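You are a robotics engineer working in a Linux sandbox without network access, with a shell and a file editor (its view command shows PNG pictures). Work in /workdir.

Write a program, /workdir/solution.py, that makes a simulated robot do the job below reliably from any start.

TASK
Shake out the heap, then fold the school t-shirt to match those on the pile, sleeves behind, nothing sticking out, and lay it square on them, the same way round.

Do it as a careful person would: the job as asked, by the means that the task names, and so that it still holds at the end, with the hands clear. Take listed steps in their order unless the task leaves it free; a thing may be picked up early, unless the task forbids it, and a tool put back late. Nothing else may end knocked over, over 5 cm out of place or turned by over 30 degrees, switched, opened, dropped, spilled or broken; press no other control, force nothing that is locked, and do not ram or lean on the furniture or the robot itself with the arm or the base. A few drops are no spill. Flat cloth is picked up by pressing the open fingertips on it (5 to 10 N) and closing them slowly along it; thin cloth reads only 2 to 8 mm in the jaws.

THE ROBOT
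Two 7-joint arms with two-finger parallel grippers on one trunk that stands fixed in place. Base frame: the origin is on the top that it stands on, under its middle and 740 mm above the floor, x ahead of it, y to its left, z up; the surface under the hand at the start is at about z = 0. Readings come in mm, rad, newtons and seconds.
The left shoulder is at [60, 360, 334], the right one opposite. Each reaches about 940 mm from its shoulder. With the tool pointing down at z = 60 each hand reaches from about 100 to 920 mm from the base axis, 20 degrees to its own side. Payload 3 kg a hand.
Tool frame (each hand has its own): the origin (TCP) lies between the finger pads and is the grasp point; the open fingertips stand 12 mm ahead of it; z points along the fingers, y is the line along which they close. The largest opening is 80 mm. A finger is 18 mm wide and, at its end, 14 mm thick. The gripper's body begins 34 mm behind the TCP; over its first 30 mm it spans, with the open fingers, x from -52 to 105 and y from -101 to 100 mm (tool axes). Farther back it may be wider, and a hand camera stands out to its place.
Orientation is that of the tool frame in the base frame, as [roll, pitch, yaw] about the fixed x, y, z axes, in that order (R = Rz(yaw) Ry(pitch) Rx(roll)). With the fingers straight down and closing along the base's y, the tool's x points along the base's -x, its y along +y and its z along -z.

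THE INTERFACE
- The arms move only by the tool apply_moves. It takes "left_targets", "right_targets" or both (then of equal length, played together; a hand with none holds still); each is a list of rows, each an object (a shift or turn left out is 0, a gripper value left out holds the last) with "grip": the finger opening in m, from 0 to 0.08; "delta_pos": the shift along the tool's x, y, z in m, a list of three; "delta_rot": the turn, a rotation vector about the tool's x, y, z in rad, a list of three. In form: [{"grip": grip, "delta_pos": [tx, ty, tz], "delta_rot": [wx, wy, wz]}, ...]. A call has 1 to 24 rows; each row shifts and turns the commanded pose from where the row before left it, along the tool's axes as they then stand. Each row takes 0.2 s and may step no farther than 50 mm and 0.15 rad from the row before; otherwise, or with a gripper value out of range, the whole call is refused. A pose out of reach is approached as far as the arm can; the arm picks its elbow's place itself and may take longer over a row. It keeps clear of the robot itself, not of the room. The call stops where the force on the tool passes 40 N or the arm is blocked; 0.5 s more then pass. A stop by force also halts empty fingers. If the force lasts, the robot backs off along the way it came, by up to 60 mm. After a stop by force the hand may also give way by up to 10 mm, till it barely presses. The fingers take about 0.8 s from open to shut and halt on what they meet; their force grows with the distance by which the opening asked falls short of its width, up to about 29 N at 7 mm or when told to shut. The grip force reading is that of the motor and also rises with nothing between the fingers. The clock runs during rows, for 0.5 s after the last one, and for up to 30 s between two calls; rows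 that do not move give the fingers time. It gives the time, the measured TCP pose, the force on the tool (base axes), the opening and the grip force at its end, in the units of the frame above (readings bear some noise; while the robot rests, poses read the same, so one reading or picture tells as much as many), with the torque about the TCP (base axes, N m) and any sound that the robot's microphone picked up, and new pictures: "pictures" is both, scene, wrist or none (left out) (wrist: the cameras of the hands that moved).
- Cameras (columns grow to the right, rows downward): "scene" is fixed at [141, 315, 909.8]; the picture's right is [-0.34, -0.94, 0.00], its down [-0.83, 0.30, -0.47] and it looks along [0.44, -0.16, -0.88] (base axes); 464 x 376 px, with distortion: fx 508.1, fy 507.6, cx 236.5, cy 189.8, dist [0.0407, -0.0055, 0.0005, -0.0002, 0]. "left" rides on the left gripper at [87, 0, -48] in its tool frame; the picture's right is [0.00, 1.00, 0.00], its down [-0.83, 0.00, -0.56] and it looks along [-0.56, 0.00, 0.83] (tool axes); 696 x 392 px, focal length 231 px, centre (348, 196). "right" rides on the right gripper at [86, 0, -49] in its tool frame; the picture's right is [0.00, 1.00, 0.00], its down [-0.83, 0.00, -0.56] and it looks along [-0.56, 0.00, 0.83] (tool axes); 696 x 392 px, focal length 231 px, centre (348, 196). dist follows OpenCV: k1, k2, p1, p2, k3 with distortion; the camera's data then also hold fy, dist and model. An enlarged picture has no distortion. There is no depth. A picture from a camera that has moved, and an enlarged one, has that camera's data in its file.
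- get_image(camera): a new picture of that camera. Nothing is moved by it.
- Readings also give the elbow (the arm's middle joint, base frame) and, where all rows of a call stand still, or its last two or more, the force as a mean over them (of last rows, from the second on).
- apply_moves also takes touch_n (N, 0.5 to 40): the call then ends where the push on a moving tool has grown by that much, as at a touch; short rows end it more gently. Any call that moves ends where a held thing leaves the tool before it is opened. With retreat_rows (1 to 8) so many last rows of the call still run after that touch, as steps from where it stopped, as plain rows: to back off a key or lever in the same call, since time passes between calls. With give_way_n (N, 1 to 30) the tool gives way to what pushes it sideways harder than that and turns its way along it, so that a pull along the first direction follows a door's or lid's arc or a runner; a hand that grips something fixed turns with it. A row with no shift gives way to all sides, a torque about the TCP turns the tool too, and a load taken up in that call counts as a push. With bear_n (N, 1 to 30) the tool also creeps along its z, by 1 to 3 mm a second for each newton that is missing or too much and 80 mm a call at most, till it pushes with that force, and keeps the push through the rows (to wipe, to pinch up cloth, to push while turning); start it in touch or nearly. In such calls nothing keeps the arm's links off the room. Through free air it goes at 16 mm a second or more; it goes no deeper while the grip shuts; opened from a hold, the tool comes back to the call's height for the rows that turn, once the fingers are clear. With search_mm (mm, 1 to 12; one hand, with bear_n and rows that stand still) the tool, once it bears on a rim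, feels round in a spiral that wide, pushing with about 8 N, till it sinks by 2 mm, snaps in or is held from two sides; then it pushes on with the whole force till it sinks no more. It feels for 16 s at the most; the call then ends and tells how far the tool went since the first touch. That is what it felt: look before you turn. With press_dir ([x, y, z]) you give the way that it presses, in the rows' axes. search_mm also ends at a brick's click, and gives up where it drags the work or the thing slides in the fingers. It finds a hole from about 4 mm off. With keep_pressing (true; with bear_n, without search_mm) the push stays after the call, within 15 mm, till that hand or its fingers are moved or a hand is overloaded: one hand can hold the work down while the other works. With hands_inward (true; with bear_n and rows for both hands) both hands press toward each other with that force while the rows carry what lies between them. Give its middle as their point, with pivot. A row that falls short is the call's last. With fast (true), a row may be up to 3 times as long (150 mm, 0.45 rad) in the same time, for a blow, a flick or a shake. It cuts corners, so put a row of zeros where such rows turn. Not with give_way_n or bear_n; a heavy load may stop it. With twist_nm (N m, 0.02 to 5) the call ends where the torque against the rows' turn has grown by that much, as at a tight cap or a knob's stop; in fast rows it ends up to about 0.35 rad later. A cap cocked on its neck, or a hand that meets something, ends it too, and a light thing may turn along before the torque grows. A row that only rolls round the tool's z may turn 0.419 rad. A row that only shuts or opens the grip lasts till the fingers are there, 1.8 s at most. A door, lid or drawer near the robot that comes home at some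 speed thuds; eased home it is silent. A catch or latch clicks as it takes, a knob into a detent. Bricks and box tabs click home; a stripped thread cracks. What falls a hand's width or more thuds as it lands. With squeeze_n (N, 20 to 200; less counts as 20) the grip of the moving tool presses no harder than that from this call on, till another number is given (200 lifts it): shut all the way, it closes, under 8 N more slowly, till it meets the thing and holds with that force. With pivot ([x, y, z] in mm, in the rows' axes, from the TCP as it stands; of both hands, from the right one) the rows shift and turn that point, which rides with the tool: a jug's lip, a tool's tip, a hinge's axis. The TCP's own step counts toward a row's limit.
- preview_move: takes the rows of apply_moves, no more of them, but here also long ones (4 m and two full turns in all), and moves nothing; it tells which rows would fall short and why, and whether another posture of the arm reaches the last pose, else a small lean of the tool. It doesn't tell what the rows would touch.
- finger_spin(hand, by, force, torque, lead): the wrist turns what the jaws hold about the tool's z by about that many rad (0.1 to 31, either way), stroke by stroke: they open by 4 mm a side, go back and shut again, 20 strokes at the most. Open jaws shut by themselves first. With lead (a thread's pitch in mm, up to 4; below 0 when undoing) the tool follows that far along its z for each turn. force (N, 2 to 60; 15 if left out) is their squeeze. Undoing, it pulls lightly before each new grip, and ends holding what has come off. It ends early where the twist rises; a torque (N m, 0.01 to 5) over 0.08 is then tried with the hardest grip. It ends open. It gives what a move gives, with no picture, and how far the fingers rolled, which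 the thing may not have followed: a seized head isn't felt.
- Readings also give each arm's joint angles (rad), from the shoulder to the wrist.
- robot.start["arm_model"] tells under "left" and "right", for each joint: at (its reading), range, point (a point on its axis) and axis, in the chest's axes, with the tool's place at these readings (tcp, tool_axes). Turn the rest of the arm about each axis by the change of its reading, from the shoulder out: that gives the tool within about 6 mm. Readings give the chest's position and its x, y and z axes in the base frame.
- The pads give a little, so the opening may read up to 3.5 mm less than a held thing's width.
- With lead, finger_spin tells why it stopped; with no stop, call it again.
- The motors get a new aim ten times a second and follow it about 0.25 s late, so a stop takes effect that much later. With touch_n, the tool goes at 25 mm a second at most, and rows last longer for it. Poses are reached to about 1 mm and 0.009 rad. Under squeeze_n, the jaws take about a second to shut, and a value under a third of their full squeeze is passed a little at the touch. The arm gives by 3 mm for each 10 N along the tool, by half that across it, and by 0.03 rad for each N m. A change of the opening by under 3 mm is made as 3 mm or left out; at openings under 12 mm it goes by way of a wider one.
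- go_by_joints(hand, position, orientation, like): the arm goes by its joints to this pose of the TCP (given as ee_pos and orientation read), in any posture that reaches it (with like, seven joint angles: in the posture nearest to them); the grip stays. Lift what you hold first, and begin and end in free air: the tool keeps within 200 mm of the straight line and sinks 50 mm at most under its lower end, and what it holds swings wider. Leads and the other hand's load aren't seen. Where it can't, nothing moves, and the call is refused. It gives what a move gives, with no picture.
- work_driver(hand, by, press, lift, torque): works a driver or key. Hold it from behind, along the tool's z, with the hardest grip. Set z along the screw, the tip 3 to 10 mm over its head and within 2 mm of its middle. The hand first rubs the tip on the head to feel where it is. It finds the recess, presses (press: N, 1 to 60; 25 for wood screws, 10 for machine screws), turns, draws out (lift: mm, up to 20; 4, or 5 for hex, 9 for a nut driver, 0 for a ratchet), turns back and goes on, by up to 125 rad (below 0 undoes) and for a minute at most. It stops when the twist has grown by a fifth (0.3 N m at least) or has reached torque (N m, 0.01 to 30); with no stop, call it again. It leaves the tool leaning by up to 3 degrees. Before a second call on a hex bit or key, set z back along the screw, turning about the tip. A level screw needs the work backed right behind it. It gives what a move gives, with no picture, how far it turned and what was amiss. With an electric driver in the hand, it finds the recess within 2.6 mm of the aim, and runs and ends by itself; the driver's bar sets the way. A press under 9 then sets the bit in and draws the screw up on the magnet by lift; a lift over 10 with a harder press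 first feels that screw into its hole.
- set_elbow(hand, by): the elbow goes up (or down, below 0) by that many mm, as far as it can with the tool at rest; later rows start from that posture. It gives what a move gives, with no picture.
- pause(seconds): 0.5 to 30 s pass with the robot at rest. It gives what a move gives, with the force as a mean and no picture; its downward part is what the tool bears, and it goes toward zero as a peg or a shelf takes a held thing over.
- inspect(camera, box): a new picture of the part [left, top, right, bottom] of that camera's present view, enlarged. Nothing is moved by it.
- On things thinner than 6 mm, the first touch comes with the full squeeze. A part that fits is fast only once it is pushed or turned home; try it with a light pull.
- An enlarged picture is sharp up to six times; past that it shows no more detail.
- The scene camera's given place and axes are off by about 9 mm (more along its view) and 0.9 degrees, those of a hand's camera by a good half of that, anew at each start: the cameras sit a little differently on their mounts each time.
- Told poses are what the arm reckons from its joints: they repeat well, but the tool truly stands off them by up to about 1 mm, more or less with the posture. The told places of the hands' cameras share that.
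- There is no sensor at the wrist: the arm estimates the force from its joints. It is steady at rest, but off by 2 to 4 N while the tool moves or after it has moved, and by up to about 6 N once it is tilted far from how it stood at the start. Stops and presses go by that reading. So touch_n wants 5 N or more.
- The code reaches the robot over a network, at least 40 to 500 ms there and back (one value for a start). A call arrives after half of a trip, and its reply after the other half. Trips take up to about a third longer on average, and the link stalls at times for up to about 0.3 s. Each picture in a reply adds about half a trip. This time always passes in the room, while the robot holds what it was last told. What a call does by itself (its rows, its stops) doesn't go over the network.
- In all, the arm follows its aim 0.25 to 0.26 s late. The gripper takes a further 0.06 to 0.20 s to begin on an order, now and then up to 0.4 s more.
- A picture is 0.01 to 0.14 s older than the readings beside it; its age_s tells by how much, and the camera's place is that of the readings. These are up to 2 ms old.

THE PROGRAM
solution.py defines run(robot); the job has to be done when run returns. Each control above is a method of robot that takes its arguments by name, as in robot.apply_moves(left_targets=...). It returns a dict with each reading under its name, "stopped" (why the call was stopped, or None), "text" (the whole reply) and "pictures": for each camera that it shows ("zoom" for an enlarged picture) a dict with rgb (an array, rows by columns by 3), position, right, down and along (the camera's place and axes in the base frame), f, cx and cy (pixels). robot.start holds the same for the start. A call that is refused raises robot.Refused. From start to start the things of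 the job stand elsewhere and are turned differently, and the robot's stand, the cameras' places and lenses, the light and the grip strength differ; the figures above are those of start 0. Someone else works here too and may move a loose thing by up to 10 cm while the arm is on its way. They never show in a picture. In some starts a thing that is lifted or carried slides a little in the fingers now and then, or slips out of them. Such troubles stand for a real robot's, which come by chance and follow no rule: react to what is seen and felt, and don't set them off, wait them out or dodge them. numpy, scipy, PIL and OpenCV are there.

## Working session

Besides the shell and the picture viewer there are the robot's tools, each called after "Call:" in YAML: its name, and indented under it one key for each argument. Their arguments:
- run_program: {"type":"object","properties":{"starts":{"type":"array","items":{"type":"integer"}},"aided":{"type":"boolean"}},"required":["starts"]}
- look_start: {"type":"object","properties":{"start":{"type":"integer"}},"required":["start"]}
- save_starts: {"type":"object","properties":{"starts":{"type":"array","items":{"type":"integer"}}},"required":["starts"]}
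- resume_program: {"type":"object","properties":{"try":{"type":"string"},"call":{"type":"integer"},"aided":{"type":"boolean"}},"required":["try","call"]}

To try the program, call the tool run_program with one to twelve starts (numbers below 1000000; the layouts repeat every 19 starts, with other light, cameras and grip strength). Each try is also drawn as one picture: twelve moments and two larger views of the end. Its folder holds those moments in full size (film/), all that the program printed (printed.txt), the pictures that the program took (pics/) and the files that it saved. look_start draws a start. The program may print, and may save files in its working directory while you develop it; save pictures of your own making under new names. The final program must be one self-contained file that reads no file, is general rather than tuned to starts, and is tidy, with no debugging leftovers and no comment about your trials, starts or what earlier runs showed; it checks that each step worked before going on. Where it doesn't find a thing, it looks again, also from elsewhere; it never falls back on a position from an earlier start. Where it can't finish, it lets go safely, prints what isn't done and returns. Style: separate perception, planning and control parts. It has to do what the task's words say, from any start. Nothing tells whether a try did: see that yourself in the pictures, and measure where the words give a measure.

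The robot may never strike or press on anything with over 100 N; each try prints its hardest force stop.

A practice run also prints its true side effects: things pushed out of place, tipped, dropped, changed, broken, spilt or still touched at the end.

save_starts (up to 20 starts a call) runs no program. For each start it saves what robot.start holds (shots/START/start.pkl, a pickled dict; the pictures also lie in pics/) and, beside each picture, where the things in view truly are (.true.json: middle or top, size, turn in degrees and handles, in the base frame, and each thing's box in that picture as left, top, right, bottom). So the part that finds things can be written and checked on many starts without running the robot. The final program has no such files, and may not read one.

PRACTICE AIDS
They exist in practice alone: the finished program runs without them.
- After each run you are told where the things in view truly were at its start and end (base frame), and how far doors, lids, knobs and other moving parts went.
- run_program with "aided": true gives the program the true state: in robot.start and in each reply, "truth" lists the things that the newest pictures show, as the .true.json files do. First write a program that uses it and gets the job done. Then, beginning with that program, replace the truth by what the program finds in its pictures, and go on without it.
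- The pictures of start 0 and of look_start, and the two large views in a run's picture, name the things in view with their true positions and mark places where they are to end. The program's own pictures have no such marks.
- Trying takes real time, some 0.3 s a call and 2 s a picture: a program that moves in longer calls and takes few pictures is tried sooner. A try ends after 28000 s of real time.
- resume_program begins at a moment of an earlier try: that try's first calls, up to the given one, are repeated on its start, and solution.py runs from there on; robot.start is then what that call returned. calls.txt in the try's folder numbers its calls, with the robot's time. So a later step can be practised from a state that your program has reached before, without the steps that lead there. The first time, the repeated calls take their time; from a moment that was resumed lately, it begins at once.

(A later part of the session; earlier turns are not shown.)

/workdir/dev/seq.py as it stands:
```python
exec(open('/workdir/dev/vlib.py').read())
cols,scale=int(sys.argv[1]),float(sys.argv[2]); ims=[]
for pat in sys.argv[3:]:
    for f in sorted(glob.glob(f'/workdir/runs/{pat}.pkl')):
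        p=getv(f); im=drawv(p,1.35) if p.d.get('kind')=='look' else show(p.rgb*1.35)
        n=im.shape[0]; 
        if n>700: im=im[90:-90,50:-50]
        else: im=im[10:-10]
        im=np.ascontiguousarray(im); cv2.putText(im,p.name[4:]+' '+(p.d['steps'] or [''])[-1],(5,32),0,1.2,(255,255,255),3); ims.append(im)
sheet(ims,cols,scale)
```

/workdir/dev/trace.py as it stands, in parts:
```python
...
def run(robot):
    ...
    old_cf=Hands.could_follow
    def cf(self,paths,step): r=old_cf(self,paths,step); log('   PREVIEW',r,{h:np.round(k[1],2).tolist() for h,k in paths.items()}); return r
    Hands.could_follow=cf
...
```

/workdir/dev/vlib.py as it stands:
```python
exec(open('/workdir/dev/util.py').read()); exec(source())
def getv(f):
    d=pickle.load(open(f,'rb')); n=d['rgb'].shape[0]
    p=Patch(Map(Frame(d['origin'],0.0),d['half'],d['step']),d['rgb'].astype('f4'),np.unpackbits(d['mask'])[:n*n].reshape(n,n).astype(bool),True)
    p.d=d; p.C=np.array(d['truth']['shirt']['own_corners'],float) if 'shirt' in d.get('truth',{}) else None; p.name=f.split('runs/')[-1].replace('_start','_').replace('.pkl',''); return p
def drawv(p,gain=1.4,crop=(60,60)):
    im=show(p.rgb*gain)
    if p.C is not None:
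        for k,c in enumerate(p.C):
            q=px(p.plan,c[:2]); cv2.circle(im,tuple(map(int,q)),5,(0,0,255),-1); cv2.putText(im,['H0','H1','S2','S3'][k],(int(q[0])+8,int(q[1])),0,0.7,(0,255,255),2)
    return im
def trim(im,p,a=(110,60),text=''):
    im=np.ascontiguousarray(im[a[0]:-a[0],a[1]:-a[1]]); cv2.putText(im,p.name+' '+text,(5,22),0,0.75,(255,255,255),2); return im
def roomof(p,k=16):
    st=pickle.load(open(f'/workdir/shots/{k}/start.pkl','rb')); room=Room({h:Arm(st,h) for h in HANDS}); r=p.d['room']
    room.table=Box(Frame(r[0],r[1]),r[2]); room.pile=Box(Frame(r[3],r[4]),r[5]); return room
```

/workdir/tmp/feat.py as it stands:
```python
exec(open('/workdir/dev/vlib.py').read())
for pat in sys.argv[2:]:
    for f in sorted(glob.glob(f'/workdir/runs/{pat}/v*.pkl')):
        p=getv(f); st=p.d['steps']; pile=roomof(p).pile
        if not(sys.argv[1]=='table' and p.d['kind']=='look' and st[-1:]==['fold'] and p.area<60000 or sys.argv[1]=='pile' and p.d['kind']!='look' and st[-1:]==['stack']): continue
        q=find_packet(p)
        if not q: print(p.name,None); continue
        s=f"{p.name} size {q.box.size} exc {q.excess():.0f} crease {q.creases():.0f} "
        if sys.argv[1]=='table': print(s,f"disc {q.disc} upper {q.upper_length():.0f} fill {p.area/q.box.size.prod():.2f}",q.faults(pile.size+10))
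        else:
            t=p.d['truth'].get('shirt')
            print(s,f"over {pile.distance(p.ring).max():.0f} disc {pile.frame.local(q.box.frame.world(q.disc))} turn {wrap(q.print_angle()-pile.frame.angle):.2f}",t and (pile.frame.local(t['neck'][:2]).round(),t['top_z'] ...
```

```bash
cd /workdir; cat src/h_job.py src/g_control.py
```

```text
# ------------------------------------------------------------------- the job

TIME_ALLOWED = 520.0    # seconds after which nothing is begun anew
SOFT_EDGE = 10.0        # a folded shirt is this much larger than it looks from above


class Job:
    """Looks before every step, and takes the step that the shirt's state calls for."""

    def __init__(self, robot):
        self.room = Room({hand: Arm(robot.start, hand) for hand in HANDS})
        self.hands = Hands(robot, self.room)
        self.where = None       # the middle of the shirt, as last seen or laid
        self.place = None       # where the hem is to lie for folding
        self.size = None        # length and width of the shirts on the pile
        self.folding = None     # the shirt, while it is being folded
        self.on_pile = False    # whether the shirt may lie on the pile
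        self.steps, self.mishaps = [], 0
        self.dice = np.random.default_rng(0)

    def time_left(self):
        return self.hands.reading["time"] < TIME_ALLOWED

    def lays(self):
        """How often the shirt has been laid out flat since it was last shaken."""
        return sum(step in ("hem", "shoulders") for step in itertools.takewhile("shake".__ne__, self.steps[::-1]))

    def survey(self):
        """Find the table, the pile and the heap."""
        room, pictures = self.room, []
        for azimuth in (-0.35, 0.45):
            self.hands.travel({hand: arm.at(azimuth * np.sign(arm.shoulder[1]), 360, 540, 0.5)
                               for hand, arm in room.arms.items()}, dict.fromkeys(HANDS, 80))
            pictures += [self.hands.picture(hand) for hand in HANDS]
        table = find_table(pictures)
        if table is None:
            raise Trouble("the table is not to be seen")
        plan = Map(Frame(np.zeros(2), 0.0), 1000, 3)
        views = [find_patches(picture, plan, 40, lambda points: table.distance(points) < 350) for picture in pictures]
        piles = [box for box in map(find_pile, views) if box]
        if not piles:
            raise Trouble("the pile is not to be seen")
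        room.pile = min(piles, key=lambda box: box.size.prod())
        heaps = [p for view in views for p in view if p.whole and room.pile.distance(p.centre) > 60 and p.area > 15000]
        if not heaps:
            raise Trouble("the heap is not to be seen")
        heap = min(heaps, key=lambda patch: max(table.distance(patch.centre), 0) + patch.area / 1000)
        self.where = heap.centre
        square = unit(table.frame.angle + np.arange(4) * np.pi / 2)
        known = table.frame.local(np.concatenate([table.corners(), heap.centre + 100 * square, *(foot + 75 * square for foot in room.feet())]))
        room.table = Box.between(table.frame, known.min(0), known.max(0))

    def view(self, point, height):
        """Look down on a point; gives the hand that looks, and its picture."""
        hand, key = plan_look(self.room, point, height, self.eyes())
        self.hands.travel({hand: key}, dict.fromkeys(HANDS, 80))
        return hand, self.hands.picture(hand)

    def eyes(self):
        """The hands, first the one on the pile's side, whose camera does the measuring."""
        return sorted(HANDS, key=lambda hand: self.room.arms[hand].radius(self.room.pile.frame.origin))

    def calibrate(self):
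        """Find out how the measuring camera sits, by looking at the print on the pile from several sides."""
        hand, point, sightings = self.eyes()[0], self.room.pile.frame.origin, []
        for key in plan_sightings(self.room, hand, point):
            with contextlib.suppress(Trouble):
                self.hands.travel({hand: key})
                picture = self.hands.picture(hand)
                for patch in find_patches(picture, Map(Frame(point, 0.0), 200), PILE_TOP)[:1]:
                    disc = patch.marks()[0]
                    if len(disc) > 1200:
                        sightings.append((picture, disc.mean(0)))
        if len(sightings) > 2:
            self.hands.mounts[hand] = fit_mount(sightings)

    def look_at_pile(self, z):
        """A close top view of the pile and of whatever touches it."""
        point = self.room.pile.frame.origin
        for attempt in range(3):
            hand, picture = self.view(point, 440 + 50 * attempt)
            patches = find_patches(picture, Map(Frame(point, 0.0), 450, 2), z)
            if patches:
                patch = min(patches, key=lambda patch: norm(patch.centre - point))
                close = self.hands.close_up(hand, picture, patch.ring, z, 80)
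                patches = find_patches(close, Map(Frame(patch.centre, 0.0), 300), z)
            if patches:
                return min(patches, key=lambda patch: norm(patch.centre - point))
        raise Trouble("the pile is not to be seen")

    def measure_pile(self):
        """Find out exactly where the pile is now."""
        pile = find_packet(self.look_at_pile(PILE_TOP - 5))
        if pile is None:
            raise Trouble("the pile is covered")
        moved = norm(pile.box.frame.origin - self.room.pile.frame.origin) > 25
        self.room.pile, self.size = pile.box, pile.box.size + SOFT_EDGE
        if moved or self.place is None:
            self.place = folding_place(self.room, self.size)

    def look(self, z=6.0):
        """A close top view of the shirt."""
        room = self.room

        def allowed(points):
            return ~hidden_by(room.pile, picture, points, z) & (room.table.distance(points) < 120)

        for attempt in range(5):
            hand, picture = self.view(self.where, 440 + 30 * attempt)
            pile = find_pile(find_patches(picture, Map(room.pile.frame, 330, 2), PILE_TOP - 5))
            if pile and attempt == 0 and hand == self.eyes()[0] and norm(pile.frame.origin - room.pile.frame.origin) > 35:
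                self.measure_pile()
                continue
            patches = find_patches(picture, Map(Frame(self.where, 0.0), 900, 3), z, allowed)
            if not patches:
                self.where = SWEET_SPOT + 150 * unit(attempt * 2.1)
                continue
            off, self.where = norm(patches[0].centre - self.where), patches[0].centre
            if off < 110 and patches[0].whole or attempt > 2:
                close = self.hands.close_up(hand, picture, patches[0].ring, z)
                patches = find_patches(close, Map(Frame(self.where, 0.0), 380), z, allowed)
                if patches:
                    return patches[0]
        raise Trouble("the shirt is not to be seen")

    @contextlib.contextmanager
    def guarded(self):
        """If a step goes wrong, say so and let go, ready to look again."""
        try:
            yield
        except Trouble as trouble:
            print("Looking again:", trouble)
            self.mishaps += 1
            self.hands.set_down()

    # Opening the shirt out

    def ends_to_take(self, patch):
        """Grips at the outermost points of the cloth; the more shakes have failed, the more by chance."""
        points = np.r_[patch.ring[find_tips(patch)], patch.ring[::40]]
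        merit = norm(points - patch.centre) + self.dice.uniform(0, min(40 * self.steps.count("shake"), 150), len(points))
        return [(edge_grip(point, inward(patch, point)), -1) for point in points[np.argsort(-merit)][:12]]

    def shake_out(self, choices):
        """Lift the shirt by one point, shake it out and trail it down on the table.

        Each choice is a grip and the side on which it is to end; the first in reach is taken.
        """
        plan = first_plan(plan_trail(self.room, grip, toward) for grip, toward in choices)
        if plan is None:
            raise Trouble("the shirt lies out of reach")
        (hand, keys), = plan[1].items()
        self.steps.append("shake")
        self.hands.pinch(plan[1])
        self.hands.carry({hand: keys[3:5]})
        self.hands.shake([hand], [0, 0, -110], 3)
        self.hands.carry({hand: keys[5:6]})
        self.hands.carry({hand: keys[6:7]})
        self.where = (keys[5, :2] + keys[6, :2]) / 2
        self.hands.let_go([hand])

    def put_down(self, ways, step=45.0):
        """Carry the cloth to where it is to lie, let go and stroke its edge down."""
        self.hands.carry(part(ways, 0, -2), step)
        self.hands.open(HANDS, 30)
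        try:
            self.hands.follow(part(ways, -2), 25)
        except Trouble:
            self.hands.let_go(HANDS)

    def lay(self, ways, frame):
        self.hands.carry(part(ways, -6, -5))
        self.where = frame.world([-180, 0])
        self.put_down(part(ways, -5))

    def spread(self, action, frame, drop):
        """Hang the shirt from two points, pull it taut and lay it out."""
        self.hands.pinch(action)
        self.hands.carry(part(action, 3, 7))
        width = self.hands.stretch(570) - 28
        self.lay(plan_lay(self.room, self.hands.poses(), frame, width, drop), frame)

    def lay_flat(self, action, frame):
        """Hang the shirt from its hem or its shoulders and lay it out."""
        self.hands.pinch(action)
        self.hands.carry(part(action, 3, 7))
        self.lay(action, frame)

    def open_out(self, patch, shirt):
        """Take the best step that brings the shirt nearer to lying flat and face down."""
        room, neck = self.room, find_neck(patch)
        face = chest_face(patch, neck) if neck else shirt.face() if shirt else 0

        def by_points(points, orders, angle, drop):
            pairs = ([edge_grip(point, inward(patch, point), depth) for point in points] for depth in (26, 52))
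            return first_plan(plan_spread(room, [pair[::order] for order in orders], angle, drop) for pair in pairs)

        sleeves, ends = find_sleeves(patch), farthest_pair(patch)
        if shirt:
            sleeves = shirt.hem.world([shirt.sleeve(side) for side in SIDES])
        choices = [("shoulders", neck, lambda: plan_by_shoulders(room, neck, face, self.place, patch), self.lay_flat),
                   ("hem", shirt, lambda: plan_by_hem(room, shirt, face, self.place), self.lay_flat),
                   ("sleeves", sleeves is not None, lambda: by_points(sleeves, (face,) if shirt and face else SIDES, np.pi, DROP_SLEEVES), self.spread),
                   ("ends", not shirt and norm(ends[0] - ends[1]) > 435 and self.steps[-1:] != ["ends"],
                    lambda: by_points(ends, SIDES, 0.0, DROP_ENDS), self.spread)]
        hem_first = face > 0 or self.steps[-1:] == ["shoulders"] and shirt and not shirt.shows_sides()
        for name, suits, planner, step in sorted(choices, key=lambda choice: not (hem_first and choice[0] == "hem")):
            if suits and self.steps and self.steps[-2:] != [name] * 2 and self.lays() < 7 and (plan := planner()):
                self.steps.append(name)
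                return step(*plan[1:])
        crosswise = [(edge_grip(point, inward(patch, point)), -side * face) for point, side in zip(sleeves, SIDES)] if shirt and face else []
        return self.shake_out(crosswise + self.ends_to_take(patch))

    # Folding

    def turn_over(self, plan):
        """Take the cloth and carry it over a fold."""
        if plan is None:
            self.folding = None
            raise Trouble("no room for the fold")
        self.hands.pinch(plan[1])
        ways = [self.room.leaned_apart(part(plan[1], 3), lean) for lean in (0.0, 0.13, 0.26)]
        self.put_down(self.hands.first_in_reach(ways, 45, -2) or ways[0])

    def fold_line(self, shirt, side):
        """How far from the shirt's axis a side is to be folded; the second fold makes up for the first."""
        half, other = self.size[1] / 2 - 3, shirt.edge(-side)
        if other.max() < half + 40:
            half += np.clip((half - np.median(other)) / 2, -8, 8)
        return half

    def can_fold(self, shirt):
        return (all(plan_side_fold(self.room, shirt, side, self.fold_line(shirt, side)) for side in SIDES)
                and plan_half_fold(self.room, shirt, self.size))

    def fold(self, patch):
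        """Make the next fold: a side onto the back or, after both, the collar end onto the hem."""
        half, seen = self.size[1] / 2, Shirt(patch, self.folding.hem, self.folding.width)
        packet, stuck = find_packet(patch), self.steps[-7:] == ["fold"] * 7
        if packet and not stuck:
            if self.time_left() and (faults := packet.faults(self.size)):
                print("Beginning anew:", ", ".join(faults))
                self.folding = None
                return self.shake_out(self.ends_to_take(patch))
            self.steps.append("fold")
            return self.stack(packet, self.folding.length)
        open_sides = [side for side in SIDES if np.median(seen.edge(side)) > half + 35]
        fit = seen.length > FLAT_LENGTH and not stuck
        shirt = realign(patch, seen, open_sides) if fit else seen
        if not fit or any(np.abs(shirt.edge(side) - half).max() > 30 for side in SIDES if side not in open_sides):
            self.folding = None
            return self.open_out(patch, find_shirt(patch))
        self.folding = shirt
        self.steps.append("fold")
        if not open_sides:
            self.where = shirt.hem.world([-130, 0])
            return self.turn_over(plan_half_fold(self.room, shirt, self.size))
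        side = max(open_sides, key=lambda side: shirt.edge(side).max())
        return self.turn_over(plan_side_fold(self.room, shirt, side, self.fold_line(shirt, side)))

    # Laying it on the pile

    def stack(self, packet, length):
        """Hang the packet from its open end and lay it on the pile."""
        self.measure_pile()
        plan = first_plan(plan_lift(replace(self.room, table=self.room.table.grown(more)), packet.box, packet.upper_length(), length)
                          for more in (0, 10))
        if plan is None:
            self.folding = None
            raise Trouble("no way to lift the shirt onto the pile")
        _, action, drop = plan
        self.hands.pinch(action, one_by_one=True)
        self.hands.carry(part(action, 3, 6), 32)
        ways = [self.room.leaned_apart(part(action, 6), lean) for lean in (0.2, 0.33, 0.1, 0.0)]
        self.hands.carry(self.hands.first_in_reach(ways, 32) or ways[0], 32)
        self.lay_on_pile(plan_lay_on_pile(self.room, self.hands.poses(), packet.box.size[0], drop))

    def lay_on_pile(self, ways):
        way = self.hands.first_in_reach(ways, 30, -2)
        for hand in self.eyes():
            if way is None:
                self.hands.raise_elbow(hand)
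                way = self.hands.first_in_reach(ways, 30, -2)
        if way is None:
            raise Trouble("the arms can't reach down onto the pile")
        with contextlib.suppress(Trouble):
            self.hands.follow(part(way, 0, 1), 30)
        self.hands.send("pause", seconds=1.0)
        self.hands.check_hold(HANDS)
        self.on_pile = True
        self.steps.append("stack")
        ways = [part(way, 1) for way in [way] + ways]
        self.put_down(self.hands.first_in_reach(ways, 24, -2) or ways[0], 24)

    def faults(self):
        """What is amiss with the shirt on the pile."""
        if self.steps[-1] != "stack":
            return ["the shirt is not folded"]
        top = find_packet(self.look_at_pile(PILE_TOP + 12))
        return top.faults_on(self.room.pile) if top else ["the shirt is not folded"]

    def take_off(self):
        """Lift a shirt that has come to lie badly off the pile, to begin anew."""
        pile = self.room.pile.frame
        self.folding = None
        spots = np.roll([(55, 60), (55, -60), (0, 0), (-55, 40), (-55, -40)], -self.mishaps, 0)
        self.shake_out([(Grip(pile.world(spot), pile.angle + np.pi, leeway=1.5, height=PILE_TOP + TOUCH + 12), -1) for spot in spots])
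        self.on_pile = False
        self.measure_pile()

    def step(self):
        """Look at the shirt on the table and take one step."""
        patch = self.look(10 if self.folding else 6)
        shirt = None if self.folding else find_shirt(patch)
        if self.steps[-1:] == ["shoulders"] and shirt and shirt.face() < 0 and shirt.is_flat(min(5 * self.lays(), 20)) and self.can_fold(shirt):
            self.folding = shirt
            self.steps.append("flat")
        if self.folding:
            self.fold(patch)
        else:
            self.open_out(patch, shirt)

    def work(self):
        self.survey()
        self.calibrate()
        self.measure_pile()
        while self.mishaps < 15 and (self.time_left() or self.folding):
            with self.guarded():
                if not self.on_pile:
                    self.step()
                    continue
                faults = self.faults()
                if not (faults and self.time_left()):
                    return faults
                print("Beginning anew:", ", ".join(faults))
                self.take_off()
        return ["the shirt is not folded and on the pile"]


def run(robot):
    job = Job(robot)
    try:
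        faults = job.work()
    except Trouble as trouble:
        faults = [str(trouble)]
    with contextlib.suppress(Trouble):
        job.hands.set_down()
        job.hands.travel({})
    print("Not done: " + ", ".join(faults) if faults else "Done: the shirt lies folded on the pile.")


# ------------------------------------------------------------------- control

class Hands:
    """Moves the two hands and checks what comes of it."""

    def __init__(self, robot, room):
        self.robot, self.room, self.reading = robot, room, robot.start
        self.shut = set()
        self.mounts = dict.fromkeys(HANDS, np.zeros(6))

    def send(self, control, **arguments):
        try:
            self.reading = getattr(self.robot, control)(**arguments)
        except self.robot.Refused as refusal:
            raise Trouble(f"refused: {refusal}") from refusal
        return self.reading

    def placed(self, hand):
        turn = Rotation.from_euler("xyz", self.reading[hand + "_orientation"]).as_matrix()
        return np.array(self.reading[hand + "_ee_pos"], float), turn

    def pose(self, hand):
        return self.room.arms[hand].pose_of(*self.placed(hand))

    def poses(self):
        return {hand: self.pose(hand) for hand in HANDS}

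    def width(self, hand):
        return self.reading[hand + "_grip_width"]

    def rows(self, paths, step, turn_step=0.13):
        """Rows that take the hands through their key poses together."""
        keys = {}
        for hand, path in paths.items():
            here = self.pose(hand)
            here[3] = wrap(here[3], path[0][3])
            keys[hand] = np.array([here, *path])
        gaps = np.max([np.maximum(norm(np.diff(k[:, :3], axis=0)) / step, np.abs(np.diff(k[:, 3:], axis=0)).max(-1) / turn_step)
                       for k in keys.values()], 0)
        elapsed = np.r_[0, np.cumsum(np.maximum(gaps, 1e-6))]
        ticks = np.linspace(0, elapsed[-1], int(np.ceil(elapsed[-1])) + 1)[1:]
        moves = {}
        for hand, k in keys.items():
            arm = self.room.arms[hand]
            dense = arm.eased(np.stack([np.interp(ticks, elapsed, column) for column in k.T], -1))
            position, turn = self.placed(hand)
            turns = np.concatenate([[turn], arm.rotation(dense)])
            moves[hand] = (turns, np.diff([position, *dense[:, :3]], axis=0),
                           Rotation.from_matrix(turns[:-1].transpose(0, 2, 1) @ turns[1:]).as_rotvec())
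        parts = np.ceil(np.max([norm(move[2]) for move in moves.values()], 0) / 0.145 + 1e-9).astype(int)
        return {hand: [{"delta_pos": list(shift @ start @ Rotation.from_rotvec(spin * k / n).as_matrix() / n / 1000),
                        "delta_rot": list(spin / n)}
                       for start, shift, spin, n in zip(*move, parts) for k in range(n)]
                for hand, move in moves.items()}

    def follow(self, paths, step=45.0, opening=None):
        """Go through the key poses, and check that the hands arrive."""
        rows = self.rows(paths, step)
        for hand, width in (opening or {}).items():
            rows[hand][0]["grip"] = width / 1000
        for first in range(0, len(next(iter(rows.values()))), 24):
            reply = self.send("apply_moves", **{hand + "_targets": r[first:first + 24] for hand, r in rows.items()})
            if reply["stopped"] or "out of reach" in reply["text"]:
                break
        if any(norm(self.placed(hand)[0] - path[-1][:3]) > 12 for hand, path in paths.items()):
            raise Trouble(reply["stopped"] or "a hand fell short of its way")

    def could_follow(self, paths, step):
        """Whether the robot itself finds the way in reach."""
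        rows = self.rows(paths, step)
        try:
            return "fall short" not in self.robot.preview_move(**{hand + "_targets": r[:24] for hand, r in rows.items()})["text"]
        except self.robot.Refused:
            return False

    def first_in_reach(self, ways, step, last=None):
        """The first of these ways that the robot can follow, up to a key pose, or None."""
        return first_plan(way for way in ways if self.could_follow(part(way, 0, last), step))

    def raise_elbow(self, hand):
        with contextlib.suppress(Trouble):
            self.send("set_elbow", hand=hand, by=300)

    def wandered(self):
        """The hands whose elbows have left the arm's upright plane."""
        offs = {hand: np.abs(self.reading[hand + "_joint angles"] - arm.joints(self.pose(hand))) for hand, arm in self.room.arms.items()}
        return [hand for hand, off in offs.items() if off[2] > 0.9 or off[4] > 1.2]

    def straighten(self):
        """Bring such arms back into their plane; their hands must be empty."""
        for hand in self.wandered():
            arm = self.room.arms[hand]
            with contextlib.suppress(Trouble):
                if self.pose(hand)[2] < CRUISE:
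                    self.follow({hand: [at_height(self.pose(hand), CRUISE + 10)]})
                here = arm.eased(self.pose(hand))
                self.send("go_by_joints", hand=hand, position=list(here[:3]), like=list(arm.joints(here)),
                          orientation=list(Rotation.from_matrix(arm.rotation(here)).as_euler("xyz")))

    def travel(self, goal, opening=None):
        """Take the empty hands to their poses; a hand without one is parked."""
        goal = {hand: goal.get(hand, self.room.parked(hand)) for hand in HANDS}
        for attempt in range(3):
            self.straighten()
            try:
                return self.follow(self.room.route(self.poses(), goal, wary=attempt > 0), opening=opening)
            except Trouble:
                if attempt == 2:
                    raise
                if attempt == 1:
                    self.separate()

    def separate(self):
        """Swing each empty hand a little to its own side, out of the other's way."""
        for hand, arm in self.room.arms.items():
            here = self.pose(hand)
            aside = 0.3 * np.sign(arm.shoulder[1])
            key = pose(arm.at(arm.azimuth(here) + aside, min(arm.radius(here), 480), 0), max(here[2], CRUISE), here[3] + aside)
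            with contextlib.suppress(Trouble):
                self.follow({hand: [at_height(here, key[2]), key]})

    def scoop(self, action):
        """Press the open fingertips on the cloth and draw the outer one in to the inner one, along the table."""
        self.follow({hand: [shifted(keys[1], up=up) for up in (25, 6)] for hand, keys in action.items()})
        steps, rows = int(max(map(opening_for, action.values())) / 12 + 1), {}
        for hand, keys in action.items():
            turn, opening = self.placed(hand)[1], opening_for(keys) / 1000
            level = turn[:, 1] * np.sign(turn[:, 1] @ (keys[2] - keys[1])[:3]) * [1, 1, -0.8]
            closing = [{"grip": opening * share, "delta_pos": list(level @ turn * opening / 2 / steps)} for share in np.linspace(1, 0, steps + 1)[1:]]
            rows[hand + "_targets"] = [{"grip": opening}] * 5 + closing + [{"grip": 0.0, "delta_pos": [1e-5, 0, 0]}] * 2
        self.shut |= set(action)
        self.send("apply_moves", bear_n=6.5, **rows)

    def approach(self, action, one_by_one):
        """Bring the open hands over the cloth, their arms upright."""
        goal, opening = {hand: keys[0] for hand, keys in action.items()}, {hand: opening_for(keys) for hand, keys in action.items()}
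        if one_by_one:
            self.travel({"left": at_height(goal["left"], CRUISE + 10)})
        self.travel(goal, opening)
        if set(self.wandered()) & set(action):
            self.travel(goal, opening)

    def pinch(self, action, one_by_one=False):
        """Take hold of the cloth; a hand that gets too little of it tries once more, a little farther in."""
        self.approach(action, one_by_one)
        self.scoop(action)
        again = {hand: keys + 0.4 * (keys[2] - keys[1]) * [1, 1, 0, 0, 0, 0] for hand, keys in action.items() if not self.holds(hand, 2.05)}
        if again:
            self.follow({hand: [shifted(self.pose(hand), up=8)] for hand in again})
            self.let_go(again, max(map(opening_for, again.values())))
            self.scoop(again)
        self.check_hold(action, 1.5)

    def holds(self, hand, least=0.8):
        return least < self.width(hand) < 25

    def check_hold(self, hands, least=0.8):
        if not all(self.holds(hand, least) for hand in hands):
            raise Trouble("no cloth between the fingers")

    def carry(self, paths, step=45.0):
        self.follow(paths, step)
        self.check_hold(paths)

    def shake(self, hands, stroke, times=2):
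        """Flick the held shirt to and fro along a vector."""
        rows = {}
        for hand in hands:
            local = np.asarray(stroke) @ self.placed(hand)[1] / 1000
            rows[hand + "_targets"] = [{"delta_pos": list(local * way)} for way in (1, -1) * times + (0, 0)]
        self.send("apply_moves", fast=True, **rows)
        self.check_hold(hands)

    def stretch(self, most):
        """Draw the hands apart till the cloth is taut between them; gives their distance."""
        span = self.placed("left")[0] - self.placed("right")[0]
        count = int(np.clip(np.ceil((most - norm(span)) / 40), 1, 24))
        step = span / norm(span) * max(most - norm(span), 2) / 2000 / count
        self.send("apply_moves", touch_n=5, **{
            hand + "_targets": [{"delta_pos": list(side * step @ self.placed(hand)[1])}] * count
            for hand, side in zip(HANDS, (1, -1))})
        self.check_hold(HANDS)
        return norm(self.placed("left")[0] - self.placed("right")[0])

    def open(self, hands, opening):
        self.send("apply_moves", **{hand + "_targets": [{"grip": opening / 1000}] for hand in hands})
        self.shut -= set(hands)

    def let_go(self, hands, opening=36.0):
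        """Open the fingers and lift them clear."""
        self.open(hands, opening)
        poses = {hand: self.pose(hand) for hand in hands}
        low = {hand: [shifted(here, up=25), risen(here)] for hand, here in poses.items() if here[2] < CRUISE - 45}
        if low:
            self.follow(low, 30)

    def set_down(self):
        """After a mishap, lower whatever is still held and let go of it."""
        holding = [hand for hand in self.shut if self.holds(hand)]
        if holding:
            with contextlib.suppress(Trouble):
                self.follow(plan_set_down(self.room, self.poses(), holding))
        self.let_go(HANDS, 50)

    def picture(self, hand):
        return corrected(self.robot.get_image(camera=hand)["pictures"][hand], self.mounts[hand])

    def close_up(self, hand, picture, points, z, margin=25.0):
        """An enlarged picture of the part of a view that holds these points."""
        corners = np.concatenate([points + margin * unit(k * np.pi / 2) for k in range(4)])
        column, row, _ = project(picture, corners, z)
        rows, columns = picture["rgb"].shape[:2]
        box = np.clip([column.min(), row.min(), column.max(), row.max()], 0, [columns, rows] * 2)
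        return corrected(self.robot.inspect(camera=hand, box=[int(v) for v in box])["pictures"]["zoom"], self.mounts[hand])
```

```bash
cd /workdir; cat src/e_plan.py src/f_fold.py
```

```text
# An action gives each working hand its key poses: over the cloth, down on it, shut on it,
# the way that it carries the cloth, and last its two poses after letting go.

HANG_ONE = 570.0                        # height at which the shirt hangs free from one point
DROP_ENDS, DROP_SLEEVES, DROP_HEM, DROP_SHOULDERS = 385.0, 325.0, 425.0, 385.0     # how far it hangs down from two points
SWEET_SPOT = np.array([400.0, 0.0])     # where both hands work most easily
SIDES = (1, -1)                         # left and right


@dataclass
class Grip:
    """Where the fingers are to meet, and the heading in which the outer one scoops."""
    point: np.ndarray
    inward: float
    leeway: float = 0.8
    opening: float = 40.0
    height: float = TOUCH

    def starts(self):
        """The ways to take it, as (cost, first three key poses)."""
        offsets = np.linspace(-self.leeway, self.leeway, 2 * int(np.ceil(self.leeway / 0.27)) + 1)
        for offset, flip in itertools.product(offsets, (0, np.pi)):
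            closing = self.inward + offset
            yaw, open_at = closing - np.pi / 2 + flip, self.point - unit(closing) * self.opening / 2
            yield 14 * abs(offset), [pose(open_at, self.height + HOVER, yaw), pose(open_at, self.height, yaw), pose(self.point, self.height, yaw)]


def part(action, first, last=None):
    return {hand: keys[first:last] for hand, keys in action.items()}


def opening_for(keys):
    return 2 * norm(keys[2, :2] - keys[1, :2])


def edge_grip(point, direction, depth=26.0, **more):
    return Grip(point + depth * unit(direction), direction, **more)


def side_grip(frame, point, side, **more):
    """A grip straight in from the left or right edge of cloth that lies along a frame."""
    return edge_grip(frame.world(point), frame.angle - side * np.pi / 2, **more)


def risen(key):
    return shifted(key, up=HOVER)


def best_plan(plans):
    return max(filter(None, plans), key=lambda plan: plan[0], default=None)


def first_plan(plans):
    return next(filter(None, plans), None)


def places(room, footprint, angles, pinches=(), count=60):
    """Frames in which a footprint lies free and given (hand, point)s are in easy reach, best first."""
    ticks = np.arange(-300, 301, 15)
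    shifts = np.stack(np.meshgrid(ticks, ticks), -1).reshape(-1, 2)
    found = []
    for cost, angle in angles:
        turned = Frame(np.zeros(2), angle)
        origins = SWEET_SPOT + shifts - turned.world(np.mean(footprint, 0))
        spare = room.free(origins[:, None] + turned.world(footprint)).min(-1)
        for hand, point in pinches:
            points = origins + turned.world(point)
            spare = np.min([spare, room.arms[hand].radius(points) - 275, room.free(points) - 45,
                            -room.table.distance(points) - 75], 0)
        merit = np.minimum(spare, 25) - cost - 0.03 * norm(shifts)
        found += [(merit[k], Frame(origins[k], angle)) for k in np.argsort(-merit)[:150]]
    frames = []
    for _, frame in sorted(found, key=lambda pair: -pair[0]):
        if all(norm(frame.origin - f.origin) + 200 * abs(frame.angle - f.angle) > 22 for f in frames):
            frames.append(frame)
            yield frame
            if len(frames) == count:
                return


def around(angle, most=0.6):
    return [(25 * abs(offset), angle + offset) for offset in np.arange(-most, most + 0.01, 0.15)]


def plan_trail(room, grip, toward):
    """Lift the shirt by one point, so that it hangs out, and trail it down toward the left (+1) or right."""
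    footprint = [(x, y) for x in (0, -130, -260, -390, -500) for y in (-85, 85)]
    plans = []
    for hand in HANDS:
        if not 275 < room.arms[hand].radius(grip.point) < 780:
            continue
        first, last = HANDS[::toward]
        pinches = [(first, (0, 0)), (last, (-470, 80)), (last, (-470, -80))]
        for frame in places(room, footprint, around(toward * np.pi / 2), pinches, count=8):
            start, end = frame.world([-HANG_ONE + 20, 0]), frame.origin
            options = []
            for cost, keys in grip.starts():
                lifted = pose(grip.point, 480, keys[0][3]) if grip.height > PILE_TOP else pose((2 * grip.point + SWEET_SPOT) / 3, 300, keys[0][3])
                for yaw in wrap(frame.angle + np.arange(4) * np.pi / 2, keys[0][3]):
                    way = [lifted, pose((start + SWEET_SPOT) / 2, HANG_ONE, yaw), pose(start, HANG_ONE - 20, yaw), pose(end, 28, yaw)]
                    options.append((cost + 2 * abs(yaw - keys[0][3]), keys + way + [risen(way[-1])]))
            plans.append(room.choose({hand: options}))
            if plans[-1]:
                break
    return best_plan(plans)


def stroked(key, toward, by, up=12.0):
    """Key poses in which the opened fingers stroke on over a turned-up edge, to lay it down, and rise."""
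    swept = shifted(key, by * unit(heading(toward)), up)
    return [swept, risen(swept)]


def lay_keys(frame, across, yaw, drop, inset=0.0):
    """One hand's way from where the shirt hangs free to where it is laid; the lower end is dragged a little."""
    keys = [pose(frame.world([x, across]), z, yaw) for x, z in ((-drop - 20, drop + 35), (-drop + 60, drop - 45), (-130, 145))]
    down, closing = pose(frame.world([0, across - np.sign(across) * inset]), 24, yaw), unit(yaw + np.pi / 2)
    return keys + [down] + stroked(down, closing * np.sign(closing @ (down[:2] - frame.world([-150, 0]))), 20)


def plan_hang(room, grips, frame, width, drop, inset=0.0):
    """Lift the shirt by two points, the first ending on the frame's left, and lay it in that frame."""
    span, middle = grips[0].point - grips[1].point, (grips[0].point + grips[1].point) / 2
    hang = frame.world([-0.7 * drop, 0])
    plans = []
    for hands in (HANDS, HANDS[::-1]):
        natural = -np.pi / 2 + np.pi * (hands != HANDS)
        first, last = wrap(heading(span) + natural), wrap(frame.angle + np.pi / 2 + natural)
        if max(abs(first), abs(last)) > 2.1:
            continue
        turn, options = last - first, {}
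        for hand, grip, side in zip(hands, grips, SIDES):
            options[hand] = []
            for cost, keys in grip.starts():
                carried = keys[0][3] + turn
                for extra in [0.0] + [wrap(frame.angle + flip - carried) for flip in (0, np.pi)]:
                    way = [pose(middle + (hang - middle) * t + side * unit(heading(span) + turn * t) * norm(span) / 2,
                                z, keys[0][3] + (turn + extra) * t)
                           for t, z in ((0, 110), (0.3, 270), (0.65, 400), (1, drop + 60))]
                    way += lay_keys(frame, side * width / 2, carried + extra, drop, inset)
                    options[hand].append((cost + 3 * abs(extra), keys + way))
        plan = room.choose(options)
        plans.append(plan and (plan[0] - 4 * abs(turn), plan[1]))
    return best_plan(plans)


def plan_spread(room, pairs, angle, drop):
    """Hang the shirt from one of these pairs of grips and lay it out along a heading; gives the action and its frame."""
    away = np.cos(angle) > 0
    footprint = [(x, side * y) for x, y in ((20, 235 if away else 185), (-150, 170), (-0.9 * drop, 165)) for side in SIDES]
    pinches = [(hand, (x, side * np.cos(angle) * y)) for x, y in ((-275, 140), (0, 225))[:1 + away] for hand, side in zip(HANDS, SIDES)]
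    width = max(norm(pairs[0][0].point - pairs[0][1].point), 440)
    for frame in places(room, footprint, around(angle), pinches, count=14):
        plan = best_plan(plan_hang(room, pair, frame, width, drop, inset=0 if away else 50) for pair in pairs)
        if plan:
            return *plan, frame, drop
    return None


def plan_lay(room, holding, frame, width, drop):
    """The way down for a shirt that hangs from both hands, as near to the frame as they can."""
    across = frame.local([holding[hand][:2] for hand in HANDS])[:, 1]
    sides = np.sign(across - across.mean())
    for back, inset, narrower in sorted(itertools.product((0, 15, 30, 60, 100), (0, 20, 40, 70), (0, 50, 150)), key=lambda c: 2 * c[0] + c[1] + c[2]):
        nearer = Frame(frame.world([-back, 0]), frame.angle)
        plan = room.choose({hand: [(0.0, [holding[hand]] + lay_keys(nearer, side * (width - narrower) / 2, holding[hand][3], drop, inset))]
                            for hand, side in zip(HANDS, sides)})
        if plan:
            return plan[1]
    raise Trouble("no room to lay the shirt down")


def plan_set_down(room, poses, holding):
    """Ways to lower what hangs from the hands, if possible over the free middle of the table."""
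    held = np.mean([poses[hand] for hand in holding], 0)
    for share in (1.0, 0.7, 0.4) if held[2] > CRUISE else ():
        moved = {hand: shifted(here, share * (SWEET_SPOT + [0, 60] - held[:2])) for hand, here in poses.items()}
        plan = room.choose({hand: [(0.0, [poses[hand], key, at_height(key, 45 if hand in holding else key[2])])] for hand, key in moved.items()})
        if plan:
            return plan[1]
    floors = {hand: 45 + PILE_TOP * (room.pile.distance(poses[hand][:2]) < 110) for hand in holding}
    return {hand: [at_height(poses[hand], min(poses[hand][2], floors[hand]))] for hand in holding}


def plan_look(room, point, height, hands):
    """A pose from which one hand's camera looks down on a point; the first of the hands that is near enough."""
    for hand in sorted(hands, key=lambda hand: max(room.arms[hand].radius(point), 640)):
        arm = room.arms[hand]
        for radius in np.arange(max(arm.radius(point) + 40, 300), 280, -20):
            key = arm.at(arm.azimuth(point), radius, height, 0.45)
            if arm.reach_slack(key) > 35 and room.choose({hand: [(0.0, [key, key])]}):
                return hand, key
    raise Trouble("no pose to look from")


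def plan_sightings(room, hand, point):
    """Poses from which a hand's camera sees a point from different sides and heights."""
    arm = room.arms[hand]
    keys = [shifted(arm.at(arm.azimuth(point) + aside, arm.radius(point) + out, z, lean), turn=turn)
            for aside, out, z, turn, lean in ((0.0, 90, 250, 0.0, 0.5), (0.45, 110, 390, -1.5, 0.0), (0.0, 60, 440, 0.0, 0.45),
                                              (-0.45, 110, 400, 1.4, 0.0), (0.0, 170, 420, 2.4, -0.2))]
    return [key for key in keys if room.choose({hand: [(0.0, [key, key])]})]


# The shirt is folded face down, hem away from the robot: first each side onto the back, then the collar end
# onto the hem, which turns the front up. That packet is hung from its open end and laid on the pile.

HEM_GRIP = 20.0         # how far from the hem the shirt is taken at its corners
SHOULDER_GRIP = 150.0   # how far from its middle the shirt is taken at its shoulders
HANDS_APART = 134.0     # how near the hands may come, side by side
BEND = 22.0             # the length of cloth that the last fold takes up
BITE = 40.0             # how much of each layer the fingers need to lift the packet
TILT = 0.22             # lets one finger reach the table while the other stands on the packet
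APART = 0.13            # how far hands that work side by side lean away from each other


def plan_hang_near(room, grips, frame, drop):
    """Hang the shirt from two grips and lay it in a frame, or as near to that as the hands can."""
    for ahead, left in ((0, 0), (-10, 0), (10, 0), (-10, 20), (-10, -20), (-25, 0)):
        near = Frame(frame.world([ahead, left]), frame.angle)
        plan = plan_hang(room, grips, near, norm(grips[0].point - grips[1].point), drop)
        if plan:
            return plan[0] - abs(ahead), plan[1], near
    return None


def plan_by_hem(room, shirt, face, place):
    """Hang the shirt from the corners of its hem and lay it out, face down if its face is known."""
    grips = [edge_grip(shirt.hem.world(shirt.corner(side)), shirt.hem.angle + np.pi + side * np.pi / 4, depth=30, leeway=np.pi / 4)
             for side in SIDES[::-face or int(np.sign(np.cos(shirt.hem.angle)))]]
    return plan_hang_near(room, grips, Frame(place.world([-HEM_GRIP, 0]), place.angle), DROP_HEM)


def plan_by_shoulders(room, neck, face, place, patch=None):
    """Hang the shirt from its shoulders and lay it out face down."""
    back = 0.45 * SHOULDER_GRIP - 19
    grips = []
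    for side in SIDES[::face]:
        point = neck.world([back, side * SHOULDER_GRIP])
        grips.append(edge_grip(patch.nearest(point) if patch else point, neck.angle - side * 0.4, depth=24, leeway=1.08))
    return plan_hang_near(room, grips, Frame(place.world([back + 22 - FULL_LENGTH, 0]), place.angle + np.pi), DROP_SHOULDERS)


def arc(key, end, rise, sweep, roundness=1.0):
    """Key poses that carry an edge over a fold, set it down at the end point and stroke on over it."""
    t, span = np.linspace(0, 1, 9)[1:], end - key[:3]
    shares = roundness * (1 - np.cos(np.pi * t)) / 2 + (1 - roundness) * t
    keys = [shifted(key, span[:2] * share, span[2] * share + rise * up) for share, up in zip(shares, np.sin(np.pi * t))]
    return keys + stroked(keys[-1], span, sweep)


def plan_side_fold(room, shirt, side, line):
    """Fold one side onto the back, so far from the shirt's axis, by a point near the hem and by the sleeve.

    Fingers that close along the edge gather in cloth from farther inside, so they have less far to go.
    A hand may lean, to keep clear of what lies beside the shirt.
    """
    hem, corner, sleeve = shirt.hem, shirt.corner(side), shirt.sleeve(side)
    back = HEM_GRIP - min(corner[0], 0)
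    sleeve = [sleeve[0] + 8, side * shirt.reach(side, -sleeve[0] - 8)]
    at_hem = [(0.0, side_grip(hem, (-back, side * max(shirt.reach(side, back + 6), abs(corner[1]))), side, depth=24, leeway=0.5, opening=36))]
    at_sleeve = [(0.2 * (depth - 26), side_grip(hem, sleeve, side, depth=depth, leeway=np.pi / 2, opening=40))
                 for depth in np.arange(26, max(abs(sleeve[1]) - 170, 27), 18)]
    plans = []
    for hands in (HANDS, HANDS[::-1]):
        options = {hand: [] for hand in hands}
        for hand, grips, pull in zip(hands, (at_hem, at_sleeve), (6.0, 0.0)):
            for extra, grip in grips:
                back, out = hem.local(grip.point)
                for cost, keys in grip.starts():
                    ahead = unit(keys[0][3])
                    along = abs(ahead @ hem.axes[1])
                    end = np.r_[hem.world([back + pull, 2 * side * line - out + side * 45 * along ** 2]), 25]
                    keys += arc(keys[2], end, 0.4 * norm(end[:2] - grip.point), 25.0)
                    options[hand] += [(cost + extra - 30 * abs(tip), [room.arms[hand].tipped(key, tip * ahead) for key in keys])
                                      for tip in (0.0, 0.2, -0.2)]
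        plans.append(room.choose(options, 15))
    return best_plan(plans)


def side_by_side(left, right):
    """Two places across a strip, moved apart as far as the hands need."""
    return np.array([left, right]) + np.array(SIDES) * max(HANDS_APART - left + right, 0) / 2


def plan_half_fold(room, strip, size):
    """Turn the collar end of the strip over onto the hem end, so that the packet gets this size.

    Where it would lie too near the table's rim to be picked up, the hands first rise high enough to drag the hem in.
    Their wrists lean apart, and away from the foot of an arm that stands near the shoulders.
    """
    hem = strip.hem
    fold = size[0] - strip.length
    across = side_by_side(*(side * min(strip.reach(side, strip.length - 55) - 14, side * strip.neck() + 80) for side in SIDES))
    backs = [max(strip.end(y), 4 - strip.length) + 28 for y in across]
    aside = np.sign(hem.world([backs[0], 0])[1]) * hem.axes[1]
    packets = ((drag, Box(Frame(hem.world([fold - drag + size[0] / 2, 0]), hem.angle), size)) for drag in range(-24, 100, 12))
    needed = next((drag for drag, packet in packets if plan_lift(room, packet, size[0], strip.length)), None)
    for spare, lean in itertools.product((24, 12, 36, 0, 48) if needed is not None else (), (0, 0.12, 0.24)):
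        drag = np.clip(needed + spare, 0, 100)
        options = {hand: [] for hand in HANDS}
        for (hand, arm), side, back, y in zip(room.arms.items(), SIDES, backs, across):
            start, end = hem.world([[back - drag, y], [2 * fold - back - drag, y]])
            for cost, keys in Grip(hem.world([back, y]), hem.angle, leeway=0, opening=42, height=TOUCH + 4).starts():
                keys.append(shifted(keys[2], up=12 + 9.7 * drag ** (2 / 3)))
                leaning = [arm.tipped(key, lean * aside + TILT / 2 * hem.axes[0]) for key in keys]
                for sweep, tip in ((52, 0.0), (52, 0.25), (40, 0.25), (25, 0.25)):
                    way = arc(pose(start, 30, keys[2][3]), np.r_[end, 36], 0.42 * norm(end - start), sweep, 0.0)[2:]
                    way = [arm.tipped(key, [tip * share, -APART * side] @ hem.axes) for key, share in zip(way, np.clip(np.linspace(0, 1.4, 8), 0, 1))]
                    options[hand].append((cost + drag / 10 - sweep / 2 + 8 * tip + abs(spare - 24) / 2, leaning + way))
        plan = room.choose(options, 15, give=30)
        if plan:
            return *plan, drag, fold
    return None


def plan_lift(room, packet, top, length):
    """Take all layers of a packet at its open end and hang it over the pile; gives also how far it hangs down.

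    Its upper half is so long, of a strip of this length.
    """
    frame, pile, half = packet.frame, room.pile.frame, packet.size[0] / 2
    opening = np.clip(2 * half + BITE - min(top - 4, length - BEND - 6 - top), 44, 78)
    drop = 2 * half - opening + 6
    turn, high, options = wrap(pile.angle - frame.angle), PILE_TOP + drop + 55, {}
    for (hand, arm), side, y in zip(room.arms.items(), SIDES, side_by_side(*(side * (packet.size[1] / 2 - 22) for side in SIDES))):
        options[hand] = []
        for cost, keys in Grip(frame.world([half - opening, y]), frame.angle + np.pi, leeway=0, opening=opening, height=TOUCH + 8).starts():
            last = pose(pile.world([20, y]), high, keys[2][3] + turn)
            keys += [at_height(keys[2] + share * (last - keys[2]), z) for share, z in ((0.02, 70), (0.14, 160), (0.33, high))]
            for tilt, back in itertools.product((TILT, TILT / 2), (0, 0.3, 0.6)):
                options[hand].append((cost + 10 * back - 120 * tilt, [arm.tipped(key, [-tilt, -APART * side] @ frame.axes) for key in keys]
                                      + [arm.tipped(last, [-back, -APART * side] @ pile.axes)]))
    plan = room.choose(options, 15, give=40)
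    return plan and (*plan, drop)


def folding_place(room, size):
    """The frame for the hem of the flat shirt that leaves the hands most room for all folds, even if it lands a little off."""
    def shirt_at(hem, ahead):
        return Shirt(None, Frame(hem.world([ahead, 0]), hem.angle), FLAT_WIDTH)

    def rated(hem):
        merits = [plan[0] for plan in itertools.takewhile(bool, (planner(hem) for planner in planners))]
        if len(merits) == len(planners):
            return min(merits) + 0.1 * sum(merits) - 30 * abs(hem.angle) + min(room.free(hem.world(FLAT_SHIRT)).min(), 15), hem
        return None

    planners = [lambda hem: plan_side_fold(room, shirt_at(hem, 12), -1, size[1] / 2),
                lambda hem: plan_side_fold(room, shirt_at(hem, 0), 1, size[1] / 2),
                lambda hem: plan_by_shoulders(room, Frame(hem.world([40 - FULL_LENGTH, 0]), hem.angle), -1, hem)]
    pinches = [("left", (0, 135)), ("right", (0, -135)), ("left", (-400, 78)), ("right", (-400, -78))]
    spots = filter(None, map(rated, places(room, FLAT_SHIRT[::25], around(0.0, 0.3), pinches)))
    while batch := list(itertools.islice(spots, 8)):
        for _, hem in sorted(batch, key=lambda pair: -pair[0]):
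            if plan_half_fold(room, shirt_at(hem, 8), size):
                return hem
    raise Trouble("no room on the table to lay the shirt out")


def plan_lay_on_pile(room, holding, length, drop):
    """Ways to set the hanging packet's fold on the near end of the pile and lay it down from there, best first.

    Near the fold the hands tip their fingers toward it and toward each other, to make room for the arms.
    """
    pile, half, plans = room.pile.frame, length / 2, []
    across = pile.local([holding[hand][:2] for hand in HANDS])[:, 1]
    for short, tips in itertools.product((8, 22, 36), itertools.product((0.2, 0.4, 0.6), (0.0, 0.2, 0.4))):
        heel = short - half
        way = [(heel, drop + 48, 1.0), (heel, drop + 16, 1.0), (heel + 0.2 * drop, 0.88 * drop + 20, 1.0),
               (0.6 * drop - half, 0.63 * drop + 30, 0.7), (0.87 * drop - half, 0.34 * drop + 34, 0.3), (drop - half - 8, 38, 0.0)]
        options = {hand: [] for hand in HANDS}
        for (hand, y, tip), back in itertools.product(zip(HANDS, across, tips), (0.0, 0.3, 0.6, 0.85)):
            keys = [room.arms[hand].tipped(pose(pile.world([x, y]), PILE_TOP + z, holding[hand][3]),
                                           [-back * share, -np.sign(y) * tip * max(share, 0.6)] @ pile.axes) for x, z, share in way]
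            options[hand].append((short / 5 + 3 * back + 6 * tip, [holding[hand]] + keys + stroked(keys[-1], pile.axes[0], 45, 35)))
        plans.append(room.choose(options, 25, 60))
    return [{hand: keys[1:] for hand, keys in ways.items()} for _, ways in sorted(filter(None, plans), key=lambda plan: -plan[0])]
```

```bash
cd /workdir; sed -i 's/np.round(k\[1\],2).tolist() for h,k in paths.items()}); return r/np.round(k[min(1,len(k)-1)],2).tolist() for h,k in paths.items()}); return r/' dev/trace.py; cat tmp/seq.py; python tmp/feat.py table '058_*'; python tmp/seq.py 0.55 $(cd runs; ls -d 058_*)
```

```text
# rows of: flat, side1, strip, packet, pile for each start
exec(open('/workdir/dev/vlib.py').read())
ims=[]
for pat in sys.argv[2:]:
  for d in sorted(glob.glob(f'/workdir/runs/{pat}')):
    vs=[getv(f) for f in sorted(glob.glob(d+'/v*.pkl'))]
    idx=[i for i,p in enumerate(vs) if p.d['kind']=='look' and p.d['steps'][-2:]==['flat','fold']]
    for i in idx:
        row=[p for p in vs[i-1:i+3] if p.d['kind']=='look']
        for j,p in enumerate(row):
            im=show(p.rgb*1.25); n=im.shape[0]//2; w=(240,200,130,130)[j]
            im=np.ascontiguousarray(im[n-240:n+240,n-w:n+w]); cv2.putText(im,p.name[4:] if j else p.name,(4,18),0,0.65,(0,0,0),2); row[j]=im
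        im=np.concatenate(row,1); ims.append(np.pad(im,((0,0),(0,1400-im.shape[1]),(0,0))))
sheet(ims,2,float(sys.argv[1]))
058_108/v07 size [206.6 187. ] exc 6 crease 206  disc [-17.5 -13.3] upper 202 fill 0.97 []
058_109/v09 size [202.  174.5] exc 3 crease 173  disc [-22.5  -0.6] upper 195 fill 0.98 ['too long or too short']
058_110/v07 size [206.6 195.5] exc 1 crease 117  disc [-15.   -6.7] upper 204 fill 0.96 []
058_111/v07 size [209.1 176.6] exc 7 crease 99  disc [-23.7  -9. ] upper 197 fill 0.97 ['too long or too short']
058_112/v09 size [211.6 188.7] exc 9 crease 106  disc [-25.8   9.5] upper 196 fill 0.94 ['too long or too short']
058_113/v09 size [209.3 178.6] exc 2 crease 248  disc [-18.    5.5] upper 203 fill 0.97 []
058_114/v09 size [214.3 181. ] exc 3 crease 13  disc [-18.3   2.2] upper 205 fill 0.97 []
058_117/v09 size [207.7 186.4] exc 6 crease 846  disc [-25.1 -12.1] upper 195 fill 0.99 ['too long or too short']
058_118/v07 size [211.1 199.4] exc 7 crease 288  disc [-23.3  -3.4] upper 198 fill 0.98 ['too long or too short']
058_120/v08 size [208.  194.2] exc 7 crease 127  disc [-10.   -1.1] upper 210 fill 0.97 []
058_122/v11 size [209.7 195.8] exc 4 crease 292  disc [-20.   -1.4] upper 201 fill 0.97 ['too long or too short']
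```

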